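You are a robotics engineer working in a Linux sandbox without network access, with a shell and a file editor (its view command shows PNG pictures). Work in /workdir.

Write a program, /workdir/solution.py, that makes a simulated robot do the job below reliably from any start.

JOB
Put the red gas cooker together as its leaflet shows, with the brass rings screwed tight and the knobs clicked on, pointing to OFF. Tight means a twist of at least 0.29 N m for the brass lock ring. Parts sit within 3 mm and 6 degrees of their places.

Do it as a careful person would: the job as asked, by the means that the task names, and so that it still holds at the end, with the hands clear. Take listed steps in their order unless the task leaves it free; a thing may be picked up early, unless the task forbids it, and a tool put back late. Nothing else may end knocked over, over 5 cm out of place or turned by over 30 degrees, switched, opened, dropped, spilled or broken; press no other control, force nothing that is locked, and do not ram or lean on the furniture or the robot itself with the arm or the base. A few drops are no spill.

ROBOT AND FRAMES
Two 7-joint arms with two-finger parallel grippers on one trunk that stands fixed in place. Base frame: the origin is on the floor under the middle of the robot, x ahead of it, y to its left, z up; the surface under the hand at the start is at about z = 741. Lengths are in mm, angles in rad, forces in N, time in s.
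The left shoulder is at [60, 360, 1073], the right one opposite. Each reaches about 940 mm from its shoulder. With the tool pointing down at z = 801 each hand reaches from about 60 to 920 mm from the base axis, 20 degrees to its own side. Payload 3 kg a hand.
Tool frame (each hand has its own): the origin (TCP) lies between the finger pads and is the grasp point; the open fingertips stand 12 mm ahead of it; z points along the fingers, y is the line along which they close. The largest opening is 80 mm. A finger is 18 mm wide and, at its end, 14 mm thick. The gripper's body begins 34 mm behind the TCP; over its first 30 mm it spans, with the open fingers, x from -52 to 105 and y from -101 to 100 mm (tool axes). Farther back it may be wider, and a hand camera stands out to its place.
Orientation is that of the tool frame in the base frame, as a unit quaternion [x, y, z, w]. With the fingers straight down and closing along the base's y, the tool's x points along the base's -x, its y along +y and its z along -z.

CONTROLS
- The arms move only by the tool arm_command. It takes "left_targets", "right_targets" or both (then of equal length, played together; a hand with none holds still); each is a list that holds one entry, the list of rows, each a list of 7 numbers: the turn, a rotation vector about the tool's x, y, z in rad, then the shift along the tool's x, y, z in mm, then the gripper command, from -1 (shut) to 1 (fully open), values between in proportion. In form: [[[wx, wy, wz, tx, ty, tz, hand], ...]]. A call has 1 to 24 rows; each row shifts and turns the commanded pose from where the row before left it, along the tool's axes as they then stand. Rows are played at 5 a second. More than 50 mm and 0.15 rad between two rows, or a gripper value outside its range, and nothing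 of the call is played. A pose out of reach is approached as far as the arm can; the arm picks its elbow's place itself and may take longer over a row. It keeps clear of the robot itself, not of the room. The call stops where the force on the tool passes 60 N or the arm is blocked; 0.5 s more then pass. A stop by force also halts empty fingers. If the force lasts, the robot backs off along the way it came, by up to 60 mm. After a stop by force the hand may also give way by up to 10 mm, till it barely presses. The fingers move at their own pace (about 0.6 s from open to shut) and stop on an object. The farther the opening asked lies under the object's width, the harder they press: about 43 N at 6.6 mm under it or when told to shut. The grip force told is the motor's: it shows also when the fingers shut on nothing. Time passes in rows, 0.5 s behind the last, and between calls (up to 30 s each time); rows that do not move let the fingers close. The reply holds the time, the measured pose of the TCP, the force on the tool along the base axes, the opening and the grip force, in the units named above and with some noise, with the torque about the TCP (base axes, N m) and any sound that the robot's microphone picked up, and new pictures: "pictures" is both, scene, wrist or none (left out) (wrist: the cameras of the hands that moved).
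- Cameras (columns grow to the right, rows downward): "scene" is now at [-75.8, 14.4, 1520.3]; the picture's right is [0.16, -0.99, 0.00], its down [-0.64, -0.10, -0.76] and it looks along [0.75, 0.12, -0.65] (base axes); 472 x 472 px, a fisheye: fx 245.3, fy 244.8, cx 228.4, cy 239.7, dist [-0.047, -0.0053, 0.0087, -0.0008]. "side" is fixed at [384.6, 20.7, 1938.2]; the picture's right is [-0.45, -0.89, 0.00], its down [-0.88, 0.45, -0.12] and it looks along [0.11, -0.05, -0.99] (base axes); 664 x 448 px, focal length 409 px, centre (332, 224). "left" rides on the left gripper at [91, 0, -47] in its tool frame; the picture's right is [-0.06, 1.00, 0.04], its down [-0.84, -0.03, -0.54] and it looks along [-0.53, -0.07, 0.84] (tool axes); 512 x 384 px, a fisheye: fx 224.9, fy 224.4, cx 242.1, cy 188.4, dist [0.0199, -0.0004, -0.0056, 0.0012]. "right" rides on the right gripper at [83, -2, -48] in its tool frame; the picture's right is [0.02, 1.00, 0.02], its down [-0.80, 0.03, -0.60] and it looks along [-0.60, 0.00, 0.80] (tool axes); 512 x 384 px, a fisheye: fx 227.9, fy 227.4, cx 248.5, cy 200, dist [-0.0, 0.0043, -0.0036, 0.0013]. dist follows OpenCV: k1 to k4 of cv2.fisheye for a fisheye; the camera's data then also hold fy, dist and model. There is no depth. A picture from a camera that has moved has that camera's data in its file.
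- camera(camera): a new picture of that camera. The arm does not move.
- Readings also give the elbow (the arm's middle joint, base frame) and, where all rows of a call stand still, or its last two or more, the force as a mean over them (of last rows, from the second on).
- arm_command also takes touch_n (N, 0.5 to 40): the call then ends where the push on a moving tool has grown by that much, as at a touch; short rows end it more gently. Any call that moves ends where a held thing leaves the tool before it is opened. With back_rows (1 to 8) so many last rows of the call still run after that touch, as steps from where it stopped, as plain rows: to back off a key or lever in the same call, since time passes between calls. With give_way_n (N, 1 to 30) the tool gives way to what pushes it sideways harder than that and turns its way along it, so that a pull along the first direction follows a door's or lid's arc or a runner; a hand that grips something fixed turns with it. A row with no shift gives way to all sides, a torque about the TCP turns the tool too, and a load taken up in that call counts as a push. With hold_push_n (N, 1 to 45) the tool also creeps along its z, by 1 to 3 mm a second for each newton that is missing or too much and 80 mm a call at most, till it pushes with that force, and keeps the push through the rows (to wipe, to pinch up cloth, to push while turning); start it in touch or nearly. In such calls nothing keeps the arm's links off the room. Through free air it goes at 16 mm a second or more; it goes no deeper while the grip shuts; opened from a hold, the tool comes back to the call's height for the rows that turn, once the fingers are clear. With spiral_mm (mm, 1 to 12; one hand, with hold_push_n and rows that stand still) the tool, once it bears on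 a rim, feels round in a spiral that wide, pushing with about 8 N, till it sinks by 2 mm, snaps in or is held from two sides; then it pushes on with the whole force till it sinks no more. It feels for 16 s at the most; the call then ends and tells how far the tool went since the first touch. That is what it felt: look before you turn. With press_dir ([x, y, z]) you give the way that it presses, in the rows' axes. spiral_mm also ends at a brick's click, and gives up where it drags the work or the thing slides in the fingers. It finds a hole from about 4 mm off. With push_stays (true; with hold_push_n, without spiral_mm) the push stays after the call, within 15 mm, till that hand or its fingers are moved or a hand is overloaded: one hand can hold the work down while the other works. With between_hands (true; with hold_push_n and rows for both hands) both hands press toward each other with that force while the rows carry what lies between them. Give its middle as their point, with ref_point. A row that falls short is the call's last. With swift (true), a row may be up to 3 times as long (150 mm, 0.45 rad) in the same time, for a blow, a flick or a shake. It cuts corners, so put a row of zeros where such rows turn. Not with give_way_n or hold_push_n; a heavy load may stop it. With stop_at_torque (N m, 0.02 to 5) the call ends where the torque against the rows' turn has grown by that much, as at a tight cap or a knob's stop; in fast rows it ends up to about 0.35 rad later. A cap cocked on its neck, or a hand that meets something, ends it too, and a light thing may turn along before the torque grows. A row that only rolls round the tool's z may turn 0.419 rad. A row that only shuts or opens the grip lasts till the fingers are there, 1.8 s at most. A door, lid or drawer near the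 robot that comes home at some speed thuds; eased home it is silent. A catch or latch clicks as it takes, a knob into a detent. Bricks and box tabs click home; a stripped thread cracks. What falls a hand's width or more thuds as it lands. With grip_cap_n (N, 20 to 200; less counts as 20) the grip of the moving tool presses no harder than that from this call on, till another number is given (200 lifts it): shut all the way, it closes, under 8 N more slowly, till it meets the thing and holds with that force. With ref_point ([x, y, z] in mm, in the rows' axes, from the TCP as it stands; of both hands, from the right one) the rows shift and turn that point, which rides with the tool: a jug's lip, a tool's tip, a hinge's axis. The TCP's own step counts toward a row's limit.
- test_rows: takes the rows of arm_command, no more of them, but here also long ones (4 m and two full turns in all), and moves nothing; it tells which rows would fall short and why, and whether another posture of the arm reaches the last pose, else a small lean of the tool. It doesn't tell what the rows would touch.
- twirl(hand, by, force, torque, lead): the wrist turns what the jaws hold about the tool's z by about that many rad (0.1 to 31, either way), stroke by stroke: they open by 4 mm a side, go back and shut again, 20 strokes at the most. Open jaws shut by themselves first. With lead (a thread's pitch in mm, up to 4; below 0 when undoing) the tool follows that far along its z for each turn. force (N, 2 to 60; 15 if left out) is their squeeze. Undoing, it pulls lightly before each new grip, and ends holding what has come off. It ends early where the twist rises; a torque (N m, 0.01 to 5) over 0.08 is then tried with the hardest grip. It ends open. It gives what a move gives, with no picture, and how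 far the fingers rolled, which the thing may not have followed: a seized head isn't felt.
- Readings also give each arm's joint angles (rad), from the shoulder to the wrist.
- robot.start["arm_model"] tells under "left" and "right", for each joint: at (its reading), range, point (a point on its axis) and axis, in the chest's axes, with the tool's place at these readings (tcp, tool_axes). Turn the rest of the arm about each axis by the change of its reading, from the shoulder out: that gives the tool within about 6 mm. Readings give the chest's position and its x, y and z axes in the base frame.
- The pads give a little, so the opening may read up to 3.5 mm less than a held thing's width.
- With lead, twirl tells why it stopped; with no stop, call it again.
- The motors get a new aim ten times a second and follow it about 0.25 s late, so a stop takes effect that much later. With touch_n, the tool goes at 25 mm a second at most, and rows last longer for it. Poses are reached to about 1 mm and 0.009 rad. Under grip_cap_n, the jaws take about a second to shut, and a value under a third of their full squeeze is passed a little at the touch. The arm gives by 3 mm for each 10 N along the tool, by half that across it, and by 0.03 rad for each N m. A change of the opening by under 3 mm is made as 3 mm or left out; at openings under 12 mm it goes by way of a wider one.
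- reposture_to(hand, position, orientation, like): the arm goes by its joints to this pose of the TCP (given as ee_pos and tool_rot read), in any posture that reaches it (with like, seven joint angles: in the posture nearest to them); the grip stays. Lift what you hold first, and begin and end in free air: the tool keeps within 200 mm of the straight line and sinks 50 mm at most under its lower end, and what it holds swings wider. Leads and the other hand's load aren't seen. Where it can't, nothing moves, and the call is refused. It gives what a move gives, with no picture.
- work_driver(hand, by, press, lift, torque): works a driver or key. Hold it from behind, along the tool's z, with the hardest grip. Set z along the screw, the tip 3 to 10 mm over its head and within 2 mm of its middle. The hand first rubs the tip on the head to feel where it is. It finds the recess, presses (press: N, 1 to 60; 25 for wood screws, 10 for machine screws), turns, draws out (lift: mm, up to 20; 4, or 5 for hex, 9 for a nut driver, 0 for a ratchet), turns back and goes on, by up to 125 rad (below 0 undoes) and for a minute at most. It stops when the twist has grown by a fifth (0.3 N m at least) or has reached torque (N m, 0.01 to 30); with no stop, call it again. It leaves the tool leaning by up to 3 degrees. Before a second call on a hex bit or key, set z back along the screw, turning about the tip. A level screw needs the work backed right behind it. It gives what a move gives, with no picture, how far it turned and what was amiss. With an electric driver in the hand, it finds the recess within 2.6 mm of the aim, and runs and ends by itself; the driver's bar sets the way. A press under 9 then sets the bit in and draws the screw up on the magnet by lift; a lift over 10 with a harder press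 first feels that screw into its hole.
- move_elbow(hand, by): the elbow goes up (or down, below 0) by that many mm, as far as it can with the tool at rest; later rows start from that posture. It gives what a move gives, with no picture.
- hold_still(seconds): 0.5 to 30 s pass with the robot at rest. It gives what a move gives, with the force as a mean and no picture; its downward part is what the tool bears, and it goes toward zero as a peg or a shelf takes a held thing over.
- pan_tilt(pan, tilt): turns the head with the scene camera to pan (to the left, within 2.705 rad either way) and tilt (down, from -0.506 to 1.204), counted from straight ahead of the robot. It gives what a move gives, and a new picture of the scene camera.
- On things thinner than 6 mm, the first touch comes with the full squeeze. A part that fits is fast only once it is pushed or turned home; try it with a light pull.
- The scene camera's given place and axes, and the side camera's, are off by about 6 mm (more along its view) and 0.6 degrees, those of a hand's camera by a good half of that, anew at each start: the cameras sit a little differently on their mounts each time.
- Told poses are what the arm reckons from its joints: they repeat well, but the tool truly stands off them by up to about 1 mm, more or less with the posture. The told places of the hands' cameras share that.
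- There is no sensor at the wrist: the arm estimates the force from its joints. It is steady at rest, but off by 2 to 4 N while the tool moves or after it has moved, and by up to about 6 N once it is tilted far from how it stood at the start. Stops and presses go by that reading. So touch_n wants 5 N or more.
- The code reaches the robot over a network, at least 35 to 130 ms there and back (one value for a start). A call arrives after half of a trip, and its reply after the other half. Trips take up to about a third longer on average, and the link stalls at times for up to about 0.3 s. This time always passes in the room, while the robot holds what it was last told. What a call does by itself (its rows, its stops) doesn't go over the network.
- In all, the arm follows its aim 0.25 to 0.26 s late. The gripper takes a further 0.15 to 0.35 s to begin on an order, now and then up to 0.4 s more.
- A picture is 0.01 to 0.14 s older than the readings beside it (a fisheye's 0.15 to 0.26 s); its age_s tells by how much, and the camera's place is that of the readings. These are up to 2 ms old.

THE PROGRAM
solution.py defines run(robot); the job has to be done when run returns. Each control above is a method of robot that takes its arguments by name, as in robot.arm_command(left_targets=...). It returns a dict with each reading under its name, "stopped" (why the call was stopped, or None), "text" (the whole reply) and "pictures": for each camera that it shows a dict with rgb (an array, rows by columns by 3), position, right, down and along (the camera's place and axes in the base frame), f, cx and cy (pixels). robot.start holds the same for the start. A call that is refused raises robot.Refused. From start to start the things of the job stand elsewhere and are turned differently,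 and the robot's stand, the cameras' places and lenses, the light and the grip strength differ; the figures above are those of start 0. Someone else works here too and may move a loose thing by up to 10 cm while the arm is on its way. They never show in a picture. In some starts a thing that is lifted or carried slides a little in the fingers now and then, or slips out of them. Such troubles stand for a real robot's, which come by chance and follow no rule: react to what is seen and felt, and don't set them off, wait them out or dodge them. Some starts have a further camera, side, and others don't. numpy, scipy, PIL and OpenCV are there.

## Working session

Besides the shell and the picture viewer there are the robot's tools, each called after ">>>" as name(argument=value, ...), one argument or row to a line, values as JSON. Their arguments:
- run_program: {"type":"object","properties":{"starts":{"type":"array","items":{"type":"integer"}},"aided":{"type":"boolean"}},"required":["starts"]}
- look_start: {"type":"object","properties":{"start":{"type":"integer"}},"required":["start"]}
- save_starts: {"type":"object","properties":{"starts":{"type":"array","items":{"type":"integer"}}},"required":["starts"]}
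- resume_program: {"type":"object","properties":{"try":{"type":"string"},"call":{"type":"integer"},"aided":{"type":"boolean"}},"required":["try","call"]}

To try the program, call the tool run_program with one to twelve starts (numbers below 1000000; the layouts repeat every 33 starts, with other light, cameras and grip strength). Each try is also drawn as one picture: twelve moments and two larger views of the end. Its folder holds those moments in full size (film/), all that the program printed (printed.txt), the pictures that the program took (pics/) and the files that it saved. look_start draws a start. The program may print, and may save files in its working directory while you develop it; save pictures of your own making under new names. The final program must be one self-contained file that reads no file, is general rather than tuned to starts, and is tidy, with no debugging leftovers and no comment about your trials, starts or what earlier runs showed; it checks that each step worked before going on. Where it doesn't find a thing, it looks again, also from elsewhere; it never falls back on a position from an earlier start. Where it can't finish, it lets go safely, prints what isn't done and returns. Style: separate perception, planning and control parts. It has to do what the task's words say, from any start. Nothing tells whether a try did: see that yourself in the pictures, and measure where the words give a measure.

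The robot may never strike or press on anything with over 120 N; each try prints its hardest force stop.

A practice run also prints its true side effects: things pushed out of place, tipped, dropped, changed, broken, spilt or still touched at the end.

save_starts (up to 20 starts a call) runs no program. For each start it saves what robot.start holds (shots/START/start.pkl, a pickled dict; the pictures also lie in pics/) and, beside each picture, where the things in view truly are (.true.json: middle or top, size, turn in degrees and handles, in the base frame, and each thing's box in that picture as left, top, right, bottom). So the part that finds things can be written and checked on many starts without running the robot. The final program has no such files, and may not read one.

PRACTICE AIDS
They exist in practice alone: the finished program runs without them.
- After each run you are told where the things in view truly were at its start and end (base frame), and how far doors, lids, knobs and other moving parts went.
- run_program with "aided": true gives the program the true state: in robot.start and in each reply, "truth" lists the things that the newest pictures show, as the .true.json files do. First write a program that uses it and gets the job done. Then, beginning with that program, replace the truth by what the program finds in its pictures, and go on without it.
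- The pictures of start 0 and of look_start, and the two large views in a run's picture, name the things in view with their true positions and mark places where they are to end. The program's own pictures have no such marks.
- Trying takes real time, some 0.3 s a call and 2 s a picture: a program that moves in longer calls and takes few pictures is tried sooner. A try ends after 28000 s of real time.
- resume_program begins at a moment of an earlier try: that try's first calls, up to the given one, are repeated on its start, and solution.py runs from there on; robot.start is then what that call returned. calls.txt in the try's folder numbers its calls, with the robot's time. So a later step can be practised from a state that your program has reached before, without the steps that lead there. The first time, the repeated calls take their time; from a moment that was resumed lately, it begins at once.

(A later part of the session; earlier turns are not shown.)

```bash
cd /workdir && sed -n 1,340p src/c_perception.py
```

```text
# ======================================================================================================
# Perception
# ======================================================================================================


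CLEAR_MATCH, GOOD_MATCH, FAIR_MATCH, POOR_MATCH = 0.58, 0.5, 0.45, 0.4


@dataclass
class Shot:
    """A picture of a hand camera, with the state of that hand."""
    side: str
    picture: dict
    tool: np.ndarray
    opening: float


class View:
    """A shot, made ready for measuring. mount is the correction of the camera's told place."""

    def __init__(self, shot, mount=None):
        self.shot = shot
        self.lens = picture = shot.picture
        told = np.eye(4)
        told[:3, :3] = Rotation.from_matrix(np.c_[picture["right"], picture["down"], picture["along"]]).as_matrix()
        told[:3, 3] = picture["position"]
        self.from_base = (np.eye(4) if mount is None else mount) @ np.linalg.inv(told)
        self.position = np.linalg.inv(self.from_base)[:3, 3]
        self.image = cv2.GaussianBlur(np.asarray(picture["rgb"], np.float32), (0, 0), 0.7)
        self.edges = edge_field(self.image)
        lit = cv2.medianBlur(np.asarray(picture["rgb"], np.uint8).max(2), 5) > 12
        self.clear = np.zeros(lit.shape, np.uint8)
        if lit.any():
            cv2.fillConvexPoly(self.clear, cv2.convexHull(cv2.findNonZero(lit.astype(np.uint8))), 1)
        self.clear = cv2.erode(self.clear, np.ones((9, 9)), borderValue=0)
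        blocks = hand_blocks(shot.opening)
        for points in (np.r_[blocks[0], blocks[2]], np.r_[blocks[1], blocks[3]]):
            self.hide(apply(shot.tool, points), 14 if mount is None else 2)
        for y in range(-100, 100, 20):
            self.hide(apply(shot.tool, block((-20, y, -90), (24, y + 20, -36), 50)), 14 if mount is None else 2)

    def hide(self, points, margin=2):
        """Leaves out the pixels that a body covers."""
        hull = cv2.convexHull(np.round(self.project(points)).astype(np.int32))
        cv2.fillConvexPoly(self.clear, hull, 0)
        cv2.polylines(self.clear, [hull], True, 0, 2 * margin)

    def coarse(self, width, known):
        """The view with wider edges, but without the fine ones and those along a known outline."""
        view = copy.copy(self)
        view.edges = edge_field(cv2.GaussianBlur(self.image, (0, 0), width), 1.5)
        pixels, _, facing, _ = self.trace(known, self.from_base)
        for pixel in pixels[facing].round().astype(int).tolist():
            cv2.circle(view.edges, pixel, 3, (0, 0), -1)
        return view

    def pixels(self, points):
        """Where points of the camera's frame show."""
        lens = self.lens
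        off_axis = np.maximum(np.hypot(points[..., 0], points[..., 1]), 1e-9)
        angle = np.arctan2(off_axis, points[..., 2])
        if lens.get("model") == "fisheye":
            bent = angle * np.polyval([*lens["dist"][::-1], 1], np.minimum(angle, 1.6) ** 2)
        else:
            bent = np.tan(np.minimum(angle, 1.4))
        focal = [lens["f"], lens.get("fy", lens["f"])]
        return points[..., :2] * (bent / off_axis)[..., None] * focal + [lens["cx"], lens["cy"]]

    def project(self, points):
        return self.pixels(apply(self.from_base, points))

    def trace(self, outline, frames):
        """An outline's pixels, their normals, which of them face the camera and which are in clear view."""
        turn = np.swapaxes(frames[..., :3, :3], -1, -2)
        points = apply(frames, outline[:, 0])
        pixels = self.pixels(points)
        normals = unit(self.pixels(points + 0.1 * outline[:, 1] @ turn) - pixels)[..., ::-1] * [1, -1]
        facing = np.all([np.einsum("...i,...i", outline[:, i] @ turn, points) < 0 for i in (2, 3)], 0)
        return pixels, normals, facing, facing & (sample(self.clear, pixels, cv2.INTER_NEAREST) > 0)

    def match(self, outline, frames):
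        """How well an outline lies on the picture's edges at each frame (up to 1), and how much of it shows."""
        pixels, normals, facing, shown = self.trace(outline, self.from_base @ frames)
        edges = sample(self.edges, pixels)
        nx, ny = normals[..., 0], normals[..., 1]
        agreement = ((edges[..., 0] * (nx * nx - ny * ny) + edges[..., 1] * 2 * nx * ny) * shown).sum(-1)
        count, whole = shown.sum(-1), np.maximum(facing.sum(-1), 1)
        return agreement / np.maximum(count, 0.2 * whole), count / whole

    def worth(self, outline, frame):
        return self.match(outline, frame)[1] ** 2 * self.nearness(frame[:3, 3])

    def nearness(self, points):
        """A weight that favours points seen from near by and from above."""
        sight = self.position - points
        return (100 * sight[..., 2] / (sight ** 2).sum(-1)) ** 2

    def edge_offsets(self, pixels, normals, reach):
        """How far along its normal the strongest edge near each pixel lies, and whether there is one."""
        steps = np.arange(-reach - 0.5, reach + 0.51, 0.25)
        profile = sample(self.image, pixels[:, None] + steps[:, None] * normals[:, None], cv2.INTER_CUBIC)
        slope = np.linalg.norm(profile[:, 4:] - profile[:, :-4], axis=2)
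        before, at, after = slope[:, :-2], slope[:, 1:-1], slope[:, 2:]
        steps = steps[3:-3]
        peaks = np.where((at >= before) & (at > after) & (at > 4), at / (1 + 2 * (steps / reach) ** 2), 0)
        best = np.arange(len(pixels)), peaks.argmax(1)
        bend = np.minimum(before[best] - 2 * at[best] + after[best], -1e-6)
        return steps[best[1]] + 0.125 * (before[best] - after[best]) / bend, peaks[best] > 0


def edge_field(image, coarseness=1):
    """For each pixel, the direction across its edge as a doubled angle, of length 0 (no edge) to 1."""
    dx, dy = (cv2.Sobel(image, cv2.CV_32F, *order, scale=1 / 8) for order in ((1, 0), (0, 1)))
    mean = np.full((1, 3), 1 / 3)
    xx, xy, yy = (cv2.GaussianBlur(cv2.transform(p, mean), (0, 0), 0.6) for p in (dx * dx, dx * dy, dy * dy))
    faint = coarseness * (1.2 + 0.018 * cv2.GaussianBlur(cv2.transform(image, mean), (0, 0), 2))
    return np.dstack([xx - yy, 2 * xy]) / (xx + yy + faint ** 2)[..., None]


def sample(image, pixels, method=cv2.INTER_LINEAR):
    rows = pixels.reshape(-1, pixels.shape[-2], 2).astype(np.float32)
    return cv2.remap(image, rows, None, method).reshape(pixels.shape[:-1] + image.shape[2:])


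def fit_outline(outline, views, frames_of, guess, spread, reaches, start=None):
    """Adjusts numbers x, known as guess +- spread, till the outline lies on the edges of all the views.

    frames_of(x) gives the outline's frame in each camera's axes; reaches are the search widths in pixels.
    """
    x = np.array(guess if start is None else start, float)
    spread = np.asarray(spread, float)
    for reach in reaches:
        frames = frames_of(x)
        changes = np.array([(frames_of(x + step) - frames) / 1e-3 for step in np.diag(1e-3 * spread)])
        slopes, gaps = [], []
        for i, view in enumerate(views):
            pixels, normals, _, shown = view.trace(outline, frames[i])
            offsets, found = view.edge_offsets(pixels, normals, reach)
            points = apply(frames[i], outline[:, 0])
            pull = np.stack([((view.pixels(points + step) - pixels) * normals).sum(1) / 0.01
                             for step in 0.01 * np.eye(3)], 1)
            slopes.append((apply(changes[:, i], outline[:, 0]) * pull).sum(2).T[shown & found])
            gaps.append(offsets[shown & found])
        slopes, gaps = np.concatenate(slopes), np.concatenate(gaps)
        step = np.zeros(len(x))
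        for _ in range(4):
            weighted = slopes.T / (1 + ((gaps - slopes @ step) / (0.3 * reach)) ** 2)
            step = np.linalg.solve(weighted @ slopes + np.eye(len(x)), weighted @ gaps - (x - guess) / spread)
        x += step * spread
    return x


def match_all(outline, views, frames):
    """The match of an outline over several views; near and steep views count most."""
    total, weights = 0, 1e-9
    for view in views:
        quality, shown = view.match(outline, frames)
        weight = shown ** 2 * view.nearness(frames[..., :3, 3])
        total, weights = total + weight * quality, weights + weight
    return total / weights


def match_whole(outline, view, frames):
    """The match of an outline in one view, where what does not show counts as a miss."""
    return np.prod(view.match(outline, frames), 0)


def match_many(outline, views, frames, measure=match_all):
    sparse = outline[::min(1 + len(outline) // 150, 3)]
    return np.concatenate([measure(sparse, views, frames[i:i + 500]) for i in range(0, len(frames), 500)])


def evidence(outline, views, frame):
    """By how many points an outline lies better on the edges than a chance fit would."""
    return sum((view.match(outline, frame)[0] - GOOD_MATCH) * view.trace(outline, view.from_base @ frame)[2].sum()
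               for view in views)


def track(outline, views, frame, offsets, spread):
    """Finds an outline near a frame: tries the offsets, then fits. Gives the frame and its match."""
    quality = match_many(outline, views, frame @ motion(offsets))
    cameras = np.array([view.from_base for view in views])
    x = fit_outline(outline, views, lambda x: cameras @ frame @ motion(x), np.zeros(6), spread,
                    (3, 2.5, 2, 1.5, 1.5), offsets[quality.argmax()])
    frame = frame @ motion(x)
    return frame, float(match_all(outline, views, frame))


class Plan:
    """A grid over the table, for looking at it from above."""
    STEP = 2.5
    POINTS = np.stack(np.meshgrid(np.arange(200, 1100, STEP), np.arange(-760, 760, STEP), indexing="ij"), -1)

    @classmethod
    def of(cls, view, z):
        """The view as if all of it lay at height z, and how much it is worth at each point."""
        points = np.dstack([cls.POINTS, np.full(cls.POINTS.shape[:2], z)])
        pixels = view.project(points)
        worth = view.nearness(points) * (unit(view.position - points)[..., 2] > 0.5)
        return sample(view.image, pixels), (worth * sample(view.clear, pixels, cv2.INTER_NEAREST)).astype(np.float32)


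def spot_cooker(views, z, sizes, marks):
    """The rough frame and size of the cooker, from the red oblong at height z and the marks on it, or None."""
    votes, total = 0, 1e-6
    for view in views:
        image, worth = Plan.of(view, z)
        red, green, blue = np.moveaxis(image, 2, 0)
        votes, total = votes + worth * ((red > 1.8 * green + 8) & (red > 1.2 * blue)), total + worth
    around = Plan.POINTS[:201, :201] - Plan.POINTS[100, 100]
    trials = []
    for size, yaw in lattice(sizes, span(87, 3)):
        beyond = (np.abs(around @ upright([0, 0, 0], yaw)[:2, :2]) - size * COOKER_HALF).max(-1)
        oblong = np.clip(0.5 - beyond / Plan.STEP, 0, 1)
        fit = cv2.filter2D(votes / total, -1, oblong) - 0.55 * oblong.sum()
        trials.append((fit.max(), upright([*Plan.POINTS.reshape(-1, 2)[fit.argmax()], z], yaw), size))
    _, frame, size = max(trials, key=lambda trial: trial[0])
    outline = sized(marks, size)
    offsets = lattice(span(27, 3), span(18, 3), span(14, 7), [0], [0], span(4.5, 1.5))
    for view in sorted(views, key=lambda view: -view.worth(outline, frame))[:3]:
        found, quality = track(outline, [view], frame, offsets, [20, 20, 20, 0.3, 0.3, 4])
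        if quality > FAIR_MATCH:
            return upright([*found[:2, 3], z], yaw_of(found)), size
    return None


def calibrate(views, frame, size):
    """Fits the cooker's frame and size and both cameras' mounts to views of the bare cooker."""
    def scaled(k):
        return np.diag([k, k, k, 1])

    def placed(x, shifts):
        return motion(np.c_[shifts, 0 * shifts]) @ upright(x[:3], x[3]) @ scaled(x[4])

    def mounts_of(x):
        return dict(zip(SIDES, motion(x[5:17].reshape(2, 6))))

    def frames_of(x):
        mounts = mounts_of(x)
        return np.array([mounts[v.shot.side] @ v.from_base for v in views]) @ placed(x, x[17:].reshape(-1, 3))

    views = [view for view in views if unit(view.position - frame[:3, 3])[2] > 0.55
             and view.match(COOKER_OUTLINE, frame)[1] > 0.5]
    shifts = lattice(span(15, 2.5), span(15, 2.5), span(18, 6))
    trials = []
    for yaw in yaw_of(frame) + span(1, 1):
        x = np.r_[frame[:3, 3], yaw, size]
        quality = np.array([view.match(COOKER_OUTLINE[::3], placed(x, shifts))[0] for view in views])
        trials.append((quality.max(1).mean(), np.r_[x, np.zeros(12), shifts[quality.argmax(1)].ravel()]))
    start = max(trials, key=lambda trial: trial[0])[1]
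    spread = [30, 30, 0.3, 5, 0.1] + [3, 3, 5, 0.4, 0.4, 0.4] * 2 + [0.3] * 3 * len(views)
    x = fit_outline(COOKER_OUTLINE, views, frames_of, np.r_[start[:17], 0 * start[17:]], spread,
                    (3, 3, 2.5, 2, 2, 1.5, 1.5, 1.5), start)
    quality = [view.match(COOKER_OUTLINE, np.linalg.inv(view.from_base) @ seen)[0]
               for view, seen in zip(views, frames_of(x))]
    return upright(x[:3], x[3]), x[4], mounts_of(x), float(np.median(quality))


def rim_maps(views, table, size, kinds):
    """For each kind of part, how well its circles show at each point of the plan."""
    maps = {}
    for height, group in itertools.groupby(sorted(kinds, key=lambda kind: kind.rims), lambda kind: kind.rims[0]):
        edges, total = 0, 1e-4
        for view in views:
            image, worth = Plan.of(view, table + size * height)
            worth = cv2.erode(worth, np.ones((3, 3)))[..., None]
            edges, total = edges + worth * edge_field(image, 2), total + worth
        for kind in group:
            reach = int(size * kind.radius / Plan.STEP) + 4
            rows, columns = Plan.STEP * np.mgrid[-reach:reach + 1, -reach:reach + 1]
            rim = sum(np.exp(-((np.hypot(rows, columns) - size * radius) / 2) ** 2) for radius in kind.rims[1:])
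            doubled = 2 * np.arctan2(rows, columns)
            maps[kind] = sum(cv2.filter2D((edges / total)[..., i], -1, rim * wave(doubled) / rim.sum())
                             for i, wave in enumerate((np.cos, np.sin)))
    return maps


def has_colour(views, kind, size, frame):
    """Whether what lies at this frame has the kind's colour, judged against what is round it."""
    body = np.concatenate([circle(share * kind.radius, kind.rims[0])[:, 0] for share in (0.8, 0.9)])
    ground = np.concatenate([circle(kind.radius + gap, 0)[:, 0] for gap in (12, 20)])
    tones, weights = [], []
    for view in views:
        own, around = (np.median(sample(view.image, view.project(apply(frame, size * points))), 0)
                       for points in (body, ground))
        tones.append(np.log((np.r_[own, own.max()] + 6) / (np.r_[around, around.max()] + 6)))
        weights.append(view.worth(sized(kind.outline, size), frame) + 1e-12)
    red, green, blue, light = np.average(tones, 0, np.sqrt(weights))
    seen = "brass" if (red + green) / 2 - blue > 0.26 else "black" if light < -0.48 else "steel"
    return kind.colour in (seen, "any")


def pointer_yaw(views, size, frame):
    """The turn, from this frame, at which a knob's white pointer stands out most."""
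    yaws = np.arange(0.0, 360, 3)
    spots = size * np.array([[x, y, KNOB.height] for y in (0, -4, 4) for x in (5, 8, 11, 13)])
    lanes = apply(turned(frame, yaws), spots)
    contrast = 0
    for view in views:
        light = np.sqrt(sample(view.image, view.project(lanes)).min(-1)).reshape(-1, 3, 4)
        weight = view.worth(sized(KNOB.outline, size), frame)
        contrast = contrast + weight * (light[:, 0] - light[:, 1:].max(1)).mean(1)
    return yaws[np.argmax(contrast)]


def locate(views, kind, size, frame, reach):
    """Finds an upright part within reach of a frame, turned any way. Gives its frame and its match."""
    outline = sized(kind.outline, size)
    shifts = span(reach, 1.5 if kind.radius < 40 else 2)
    spread = [10, 10, 0.3, 0.01, 0.01, 100 if kind.period else 0.01]
    if kind is KNOB:
        frame, _ = track(sized(KNOB_SKIRT, size), views, frame, lattice(shifts, shifts, *[[0]] * 4), spread[:5] + [0.01])
        frame = frame @ upright([0, 0, 0], pointer_yaw(views, size, frame))
        return track(outline, views, frame, np.zeros((1, 6)), spread)
    yaws = span(kind.period / 2, 3) if kind.period else [0]
    return track(outline, views, frame, lattice(shifts, shifts, [0], [0], [0], yaws), spread)


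def follow(outline, views, frame, reach):
    """Finds an outline that has only shifted sideways from a frame. Gives its frame and its match."""
    place, shifts = upright(frame[:3, 3]), span(reach, 1.5)
    lie = np.linalg.inv(place) @ frame
    place, quality = track(moved(outline, lie), views, place, lattice(shifts, shifts, *[[0]] * 4), [3, 3] + [0.01] * 4)
    return place @ lie, quality


def search_any_way_up(views, known, kind, size, spots, tilts, random):
    """The frame that best fits a part that lies on one of the spots, sought from within a range of tilts."""
    def lowest(frames):
        return apply(frames @ foot, corners(kind, size)[::3])[..., 2].min(1)

    def judge(stage, frames):
        astray = outside(lowest(frames), spots[:, 2].min(), spots[:, 2].max()) + outside(tilt_of(frames), *tilts) / 2
        return np.mean([match_many(outline, view, frames, match_whole) for view in stage], 0) - 0.01 * astray

    foot = upright([0, 0, -size * kind.height / 2])
    outline = moved(sized(all_round(kind), size), foot)
    angles = random.uniform([0, tilts[0] - 8, 0], [360, tilts[1] + 8, 360], spots.shape)
    frames = motion(np.c_[0 * spots, Rotation.from_euler("ZYZ", angles, True).as_rotvec(degrees=True)])
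    frames[:, :3, 3] = spots - np.outer(lowest(frames), UP)
```

```bash
cd /workdir && sed -n 340,640p src/c_perception.py
```

```text
    frames[:, :3, 3] = spots - np.outer(lowest(frames), UP)
    coarse = [view.coarse(1 + kind.radius / 40, known) for view in views]
    quality = judge(coarse, frames)
    for kept, step in ((400, 3.5), (250, 3), (150, 2.4), (80, 1.8), (40, 1.4), (20, 1), (8, 0.6)):
        jitter = step * np.r_[1, 1, 1.5, [90 / kind.radius] * 3] * random.normal(0, 1, (kept, 10 + 400 // kept, 6))
        jitter[:, 0] = 0
        trials = frames[np.argsort(-quality)[:kept], None] @ motion(jitter)
        quality = judge(coarse if step > 1.5 else views, trials.reshape(-1, 4, 4)).reshape(kept, -1)
        frames, quality = trials[np.arange(kept), quality.argmax(1)], quality.max(1)
    frame = frames[quality.argmax()]
    if kind is STAND:
        shifts = span(4, 2)
        frames = frame @ motion(lattice(shifts, shifts, span(10, 2.5), [0], [0], span(kind.period / 2, 2.5)))
        frame = frames[judge(views, frames).argmax()]
    return track(outline, views, frame, np.zeros((1, 6)), [3, 3, 3, 6, 6, 6])[0] @ foot


def find_leaflet(views, cooker, table):
    """The frame and size of the leaflet; if it does not show clearly, a larger one in its stead."""
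    behind = cooker @ upright([125, 0, table - cooker[2, 3]])
    views = sorted(views, key=lambda view: -view.worth(LEAFLET_OUTLINE, behind))[:4]
    offsets = lattice(span(30, 5), span(80, 4), [0], [0], [0], span(7.5, 2.5))
    trials = [(*track(sized(LEAFLET_OUTLINE, size), views, behind, offsets, [50, 50, 0.1, 0.01, 0.01, 10]), size)
              for size in 1 + span(0.075, 0.025)]
    frame, quality, size = max(trials, key=lambda trial: trial[1])
    return (frame, size) if quality > FAIR_MATCH else (behind @ upright([-20, 0, 0]), 1.25)


@dataclass(eq=False)
class Part:
    kind: Kind
    frame: np.ndarray
    state: str = "loose"                          # loose, held or fitted
    side: str = ""                                # the burner that it is fitted to

    def askew(self):
        return tilt_of(self.frame) > 5


class Scene:
    """What is known of the things on the table, and the ways to bring that up to date."""

    def __init__(self, cooker, size, mounts):
        self.cooker, self.size, self.mounts = cooker, size, mounts
        self.table = cooker[2, 3] - size * COOKER_HEIGHT
        self.parts = []
        self.last_seen = {}
        self.doubted = set()
        self.leaflet = None
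        self.clutter = np.zeros(Plan.POINTS.shape[:2], bool)
        self.off_limits = ~self.on_cooker(Plan.POINTS, 400)
        self.random = np.random.default_rng(0)

    def view(self, shot):
        return View(shot, self.mounts[shot.side])

    def outline(self, kind):
        return sized(kind.outline, self.size)

    def missing(self):
        return Counter(kind for kind, _ in PLACES) - Counter(part.kind for part in self.parts)

    def loose(self, kind):
        return [part for part in self.parts if part.kind is kind and part.state == "loose"]

    def open_sides(self, kind):
        filled = [(part.kind, part.side) for part in self.parts]
        return [side for side in SIDES if (kind, side) in PLACES and (kind, side) not in filled]

    def middle(self, part):
        return apply(part.frame, [self.size * part.kind.height / 2 * UP])[0]

    def waist(self, part):
        """The middle of a part's round side."""
        return apply(part.frame, [self.size * part.kind.barrel / 2 * UP])[0]

    def forget(self, part):
        self.parts.remove(part)
        self.last_seen[part.kind] = self.middle(part)

    def doubt(self, part):
        """Forgets a part that does not lie as it seemed to; it will be sought from close by."""
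        self.forget(part)
        self.doubted.add(part.kind)

    def seat(self, kind, side):
        """The frame that a part is to end in."""
        place = (SPINDLES if kind is KNOB else BURNERS)[side]
        seat = self.cooker @ upright(self.size * np.r_[place, kind.seat], 45 if kind is STAND else 0)
        for part in self.parts:
            if kind.family == "cover" and part.kind.family == "spreader" and part.side == side:
                seat[:2, 3] += 0.7 * (part.frame[:2, 3] - seat[:2, 3])
        return seat

    def on_cooker(self, points, margin=0.0):
        local = (points[..., :2] - self.cooker[:2, 3]) @ self.cooker[:2, :2]
        return (np.abs(local) < self.size * COOKER_HALF + margin).all(-1)

    def taken(self, points, margin):
        """Whether points lie on the cooker or a known part, or within a margin of one."""
        taken = self.on_cooker(points, margin)
        for part in self.parts:
            taken |= np.linalg.norm(points[..., :2] - self.middle(part)[:2], axis=-1) < self.size * part.kind.radius + margin
        return taken

    def take_stock(self, views):
        """Forgets the loose parts that have gone from their places, then looks for all that are missing."""
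        for part in [part for part in self.parts if part.state == "loose"]:
            outline = self.outline(part.kind)
            good = [view for view in views if view.worth(outline, part.frame) > 0.03]
            if good and match_all(outline, good, part.frame) < 0.3 or part.askew():
                self.forget(part)
        sought, self.doubted, found = [kind for kind in self.missing() if kind not in self.doubted], set(), []
        for kind, strength in rim_maps(views, self.table, self.size, sought).items():
            peaks = (strength == cv2.dilate(strength, np.ones((9, 9)))) & (strength > 0.25)
            peaks &= ~self.taken(Plan.POINTS, 0.7 * self.size * kind.radius) & ~self.off_limits
            frames = (upright([*point, self.table]) for point in Plan.POINTS[peaks][np.argsort(-strength[peaks])][:60])
            for frame in itertools.islice((f for f in frames if has_colour(views, kind, self.size, f)), 7):
                found.append((kind, *locate(views, kind, self.size, frame, 3)))
        for kind, frame, quality in sorted(found, key=lambda entry: -entry[2]):
            if (quality > CLEAR_MATCH - kind.faintness and self.missing()[kind]
                    and not self.taken(frame[:3, 3], 0.7 * self.size * kind.radius)):
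                self.parts.append(Part(kind, frame))

    def map_surroundings(self, views):
        """Notes the leaflet, and where the table is not bare: other things, and the table's edges."""
        self.leaflet = find_leaflet(views, self.cooker, self.table)
        edges, total = 0, 1e-4
        for view in views:
            image, worth = Plan.of(view, self.table + 6)
            edges, total = edges + worth * np.linalg.norm(edge_field(image, 2), axis=2), total + worth
        busy = ((edges > 0.45 * total) & ~self.taken(Plan.POINTS, 16)).astype(np.uint8)
        busy = cv2.morphologyEx(busy, cv2.MORPH_OPEN, np.ones((2, 2)))
        self.clutter = cv2.dilate(cv2.morphologyEx(busy, cv2.MORPH_CLOSE, np.ones((9, 9))), np.ones((3, 3))) > 0
        if not self.missing() and not self.last_seen:
            self.off_limits |= cv2.dilate(self.clutter.astype(np.uint8), np.ones((5, 5))) > 0

    def unexplained(self, views):
        """How many edges show at each point of the plan, beside those of the known parts and the cooker's sides."""
        edges, total = 0, 1e-3
        box = apply(self.cooker, self.size * block([*-COOKER_HALF - 3, -COOKER_HEIGHT], [*COOKER_HALF + 3, 0], 999))
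        for view in (self.view(view.shot) for view in views):
            for part in self.parts:
                if part.kind is not BOWL:
                    self.hide_part(view, part.kind, part.frame)
            for z, where in ((self.cooker[2, 3], self.on_cooker(Plan.POINTS, -8)), (self.table, ~self.off_limits)):
                image, worth = Plan.of(view, z + 10)
                worth = where * cv2.erode(worth, np.ones((3, 3)))
                edges, total = edges + worth * np.linalg.norm(edge_field(image, 2), axis=2), total + worth
                view.hide(box)
        return edges / total

    def suspects(self, views, kind):
        """Groups of spots on which a missing part may lie, the likeliest group first."""
        def distances(point):
            return np.linalg.norm(Plan.POINTS - point[:2], axis=-1)

        edges = cv2.GaussianBlur(self.unexplained(views), (0, 0), 2)
        edges = np.where(self.on_cooker(Plan.POINTS, 12), edges, 8 * (edges - 0.28))
        edges = np.maximum(edges, 0.3 * self.on_cooker(Plan.POINTS, 1.3 * kind.radius))
        odds = cv2.GaussianBlur(edges, (0, 0), min(0.6 * kind.radius, 20) / Plan.STEP) ** 2
        odds /= 1 + (distances(self.last_seen.get(kind, apply(self.cooker, [[-220, 0, 0]])[0])) / 60) ** 2
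        for _ in range(5):
            near = distances(Plan.POINTS.reshape(-1, 2)[odds.argmax()]) < 50 + kind.radius
            count = 8000 if kind.barrel else 30000
            points = self.random.choice(Plan.POINTS[near], count, p=odds[near] / odds[near].sum())
            ground = np.where(self.on_cooker(points), self.cooker[2, 3], self.table)
            yield np.c_[points, ground + self.taken(points, 0) * self.random.uniform(-1, 6.5, count).clip(0) ** 2]
            odds[near] *= 0.05

    def identify(self, shots, kind, spots):
        """Looks for a missing part that may lie any way up on one of the spots, and tells whether it is there."""
        views = [self.view(shot) for shot in shots]
        known = np.concatenate([moved(sized(np.r_[COOKER_OUTLINE, COOKER_RIM], self.size), self.cooker)]
                               + [moved(self.outline(part.kind), part.frame) for part in self.parts])
        outline, found = sized(all_round(kind), self.size), []
        frames = [search_any_way_up(views, known, kind, self.size, spots, tilts, self.random) for tilts in kind.tilts]
        frames += [self.frame_at_seat(shots, kind, side) for side in self.open_sides(kind)]
        for part in [Part(kind, frame) for frame in frames if frame is not None]:
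            quality = np.mean([match_whole(outline, view, part.frame) for view in views]) - 0.1 * (kind is BOWL)
            is_new = all(np.linalg.norm(self.waist(other) - self.waist(part)) > 9
                         for other in self.parts if abs(other.kind.radius - kind.radius) < 10)
            coloured = any(has_colour([view], kind, self.size, part.frame) for view in views)
            if quality > GOOD_MATCH and is_new and coloured:
                found.append(part)
        if found:
            self.settle(max(found, key=lambda part: evidence(outline, views, part.frame)), views)
        return bool(found)

    def settle(self, part, views):
        """Adds a part that was found any way up: as fitted if it lies on its seat, and level if it nearly is."""
        kind = part.kind
        if kind is RING and tilt_of(part.frame) > 90:
            part.frame = part.frame @ flipped(RING, self.size)
        if not part.askew():
            place = part.frame[:3, 3]
            z = min((self.table, self.cooker[2, 3]), key=lambda z: abs(z - place[2]))
            level = upright([*place[:2], z if abs(z - place[2]) < 2.5 else place[2]], yaw_of(part.frame))
            part.frame = locate(views, kind, self.size, level, 2)[0]
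        for side in self.open_sides(kind):
            miss = part.frame[:3, 3] - self.seat(kind, side)[:3, 3]
            on_thread = kind is RING and np.hypot(*miss[:2]) < 4 and miss[2] < self.size * THREAD_LENGTH
            if on_thread or self.sits_well(kind, side, part.frame):
                part.state, part.side = "fitted", side
        self.parts.append(part)

    def hide_part(self, view, kind, frame):
        for piece in solids(kind):
            view.hide(apply(frame, self.size * piece))

    def move_cooker(self, frame):
        for part in self.parts:
            if part.state != "held" and self.on_cooker(part.frame[:3, 3]):
                part.frame = frame @ np.linalg.inv(self.cooker) @ part.frame
        self.cooker = frame

    def update_cooker(self, shot, held=None):
        """Measures anew where the cooker stands; held is the kind and frame of a part that blocks the view."""
        view = self.view(shot)
        for part in self.parts:
            if part.state == "loose" or part.state == "fitted" and part.kind not in (BOWL, RING):
                self.hide_part(view, part.kind, part.frame)
        if held:
            self.hide_part(view, *held)
        outline = sized(COOKER_OUTLINE, self.size)
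        bowls = [np.linalg.inv(self.cooker) @ part.frame for part in self.parts if part.kind is BOWL and part.side]
        for shift, yaw in ((5, 1.5), (15, 4.5)):
            offsets = lattice(span(shift, 2.2), span(shift, 2.2), [0], [0], [0], span(yaw, 1.15))
            frame, quality = track(outline, [view], self.cooker, offsets, [100, 100, 0.3, 0.01, 0.01, 30])
            if quality > FAIR_MATCH or any(view.match(self.outline(BOWL), frame @ bowl)[0] > 0.6 for bowl in bowls):
                self.move_cooker(frame)
                return True
        return False

    def find_cooker(self, views):
        """Finds the cooker in the views of a survey, wherever it has got to."""
        def measured():
            best = sorted(views, key=lambda view: -view.worth(SOCKET_OUTLINE, self.cooker))[:2]
            return any(self.update_cooker(view.shot) for view in best)

        if not measured():
            spotted = spot_cooker(views, self.cooker[2, 3], [self.size], SOCKET_OUTLINE)
            if spotted:
                self.move_cooker(spotted[0])
                measured()

    def update_part(self, shot, part):
        """Measures a loose part from close by, and which way up it is. False if it is no longer there."""
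        views, kind = [self.view(shot)], part.kind
        outline = sized(all_round(kind), self.size)
        if part.askew():
            frame, quality = follow(outline, views, part.frame, 4.5)
        else:
            frame, quality = locate(views, kind, self.size, part.frame, 7)
            if kind.family in ("spreader", "cover"):
                over = follow(outline, views, frame @ motion([0, 0, self.size * kind.height, 180, 0, 0]), 7.5)
                if evidence(outline, views, over[0]) > max(evidence(outline, views, frame), 0):
                    frame, quality = over
        is_there = quality > FAIR_MATCH - max(kind.faintness, 0.1 * part.askew())
        if is_there:
            part.frame = frame
        return is_there

    def held_frame(self, shot, kind, expected):
        """Where a part sits in the hand, as a frame in the tool's axes; None if it does not show."""
        in_tool, view = moved(self.outline(kind), expected), self.view(shot)
        best = None
        for slide, swing in ((1, 2), (10, 2 if kind.barrel else 12)):
            tip = 0 if kind.barrel else swing
            offsets = lattice([0], [0], -np.arange(-1, slide + 1), span(tip, 2), span(swing, 2), [0])
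            offsets[:, :3] = offsets[:, :3] @ expected[:3, :3].T
            spread = [1 + slide / 4, 0.3 + tip, slide, 0.3 + tip, swing, 0.3 + min(tip, 3)]
            frame, quality = track(in_tool, [view], shot.tool, offsets, spread)
            if quality > (best[1] + 0.1 if best else POOR_MATCH):
                best = np.linalg.inv(shot.tool) @ frame @ expected, quality
            if quality > 0.7:
                break
        return best[0] if best else None

    def sits_well(self, kind, side, frame):
        miss = np.linalg.inv(self.seat(kind, side)) @ frame
        turn = abs(wrap(yaw_of(miss), kind.period)) if kind.period else 0
        return np.hypot(*miss[:2, 3]) < 3.2 and abs(miss[2, 3]) < 3 and max(tilt_of(miss), turn) < 6

    def frame_at_seat(self, shots, kind, side):
        """The frame of a part on or near its seat; None if it shows in none of the shots (glare may blind one)."""
        outline, views, seat = self.outline(kind), [self.view(shot) for shot in shots], self.seat(kind, side)
        best, best_quality = None, -1
        for shift, tilt in ((2, 0), (10, 16)):
            shifts, tilts = span(shift, 1 + shift / 10), span(tilt, 8)
            offsets = lattice(shifts, shifts, np.linspace(0, 4 + tilt / 2, 4), tilts, tilts, [0])
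            spread = [5, 5, 5, 2 + tilt / 3, 2 + tilt / 3, 10 if kind.period else 0.01]
            frame, quality = track(outline, views, seat, offsets, spread)
            if quality > best_quality + 0.08:
                best, best_quality = frame, quality
            if quality > 0.7:
                break
        return best if any(match_whole(outline, view, best) > POOR_MATCH for view in views) else None
```

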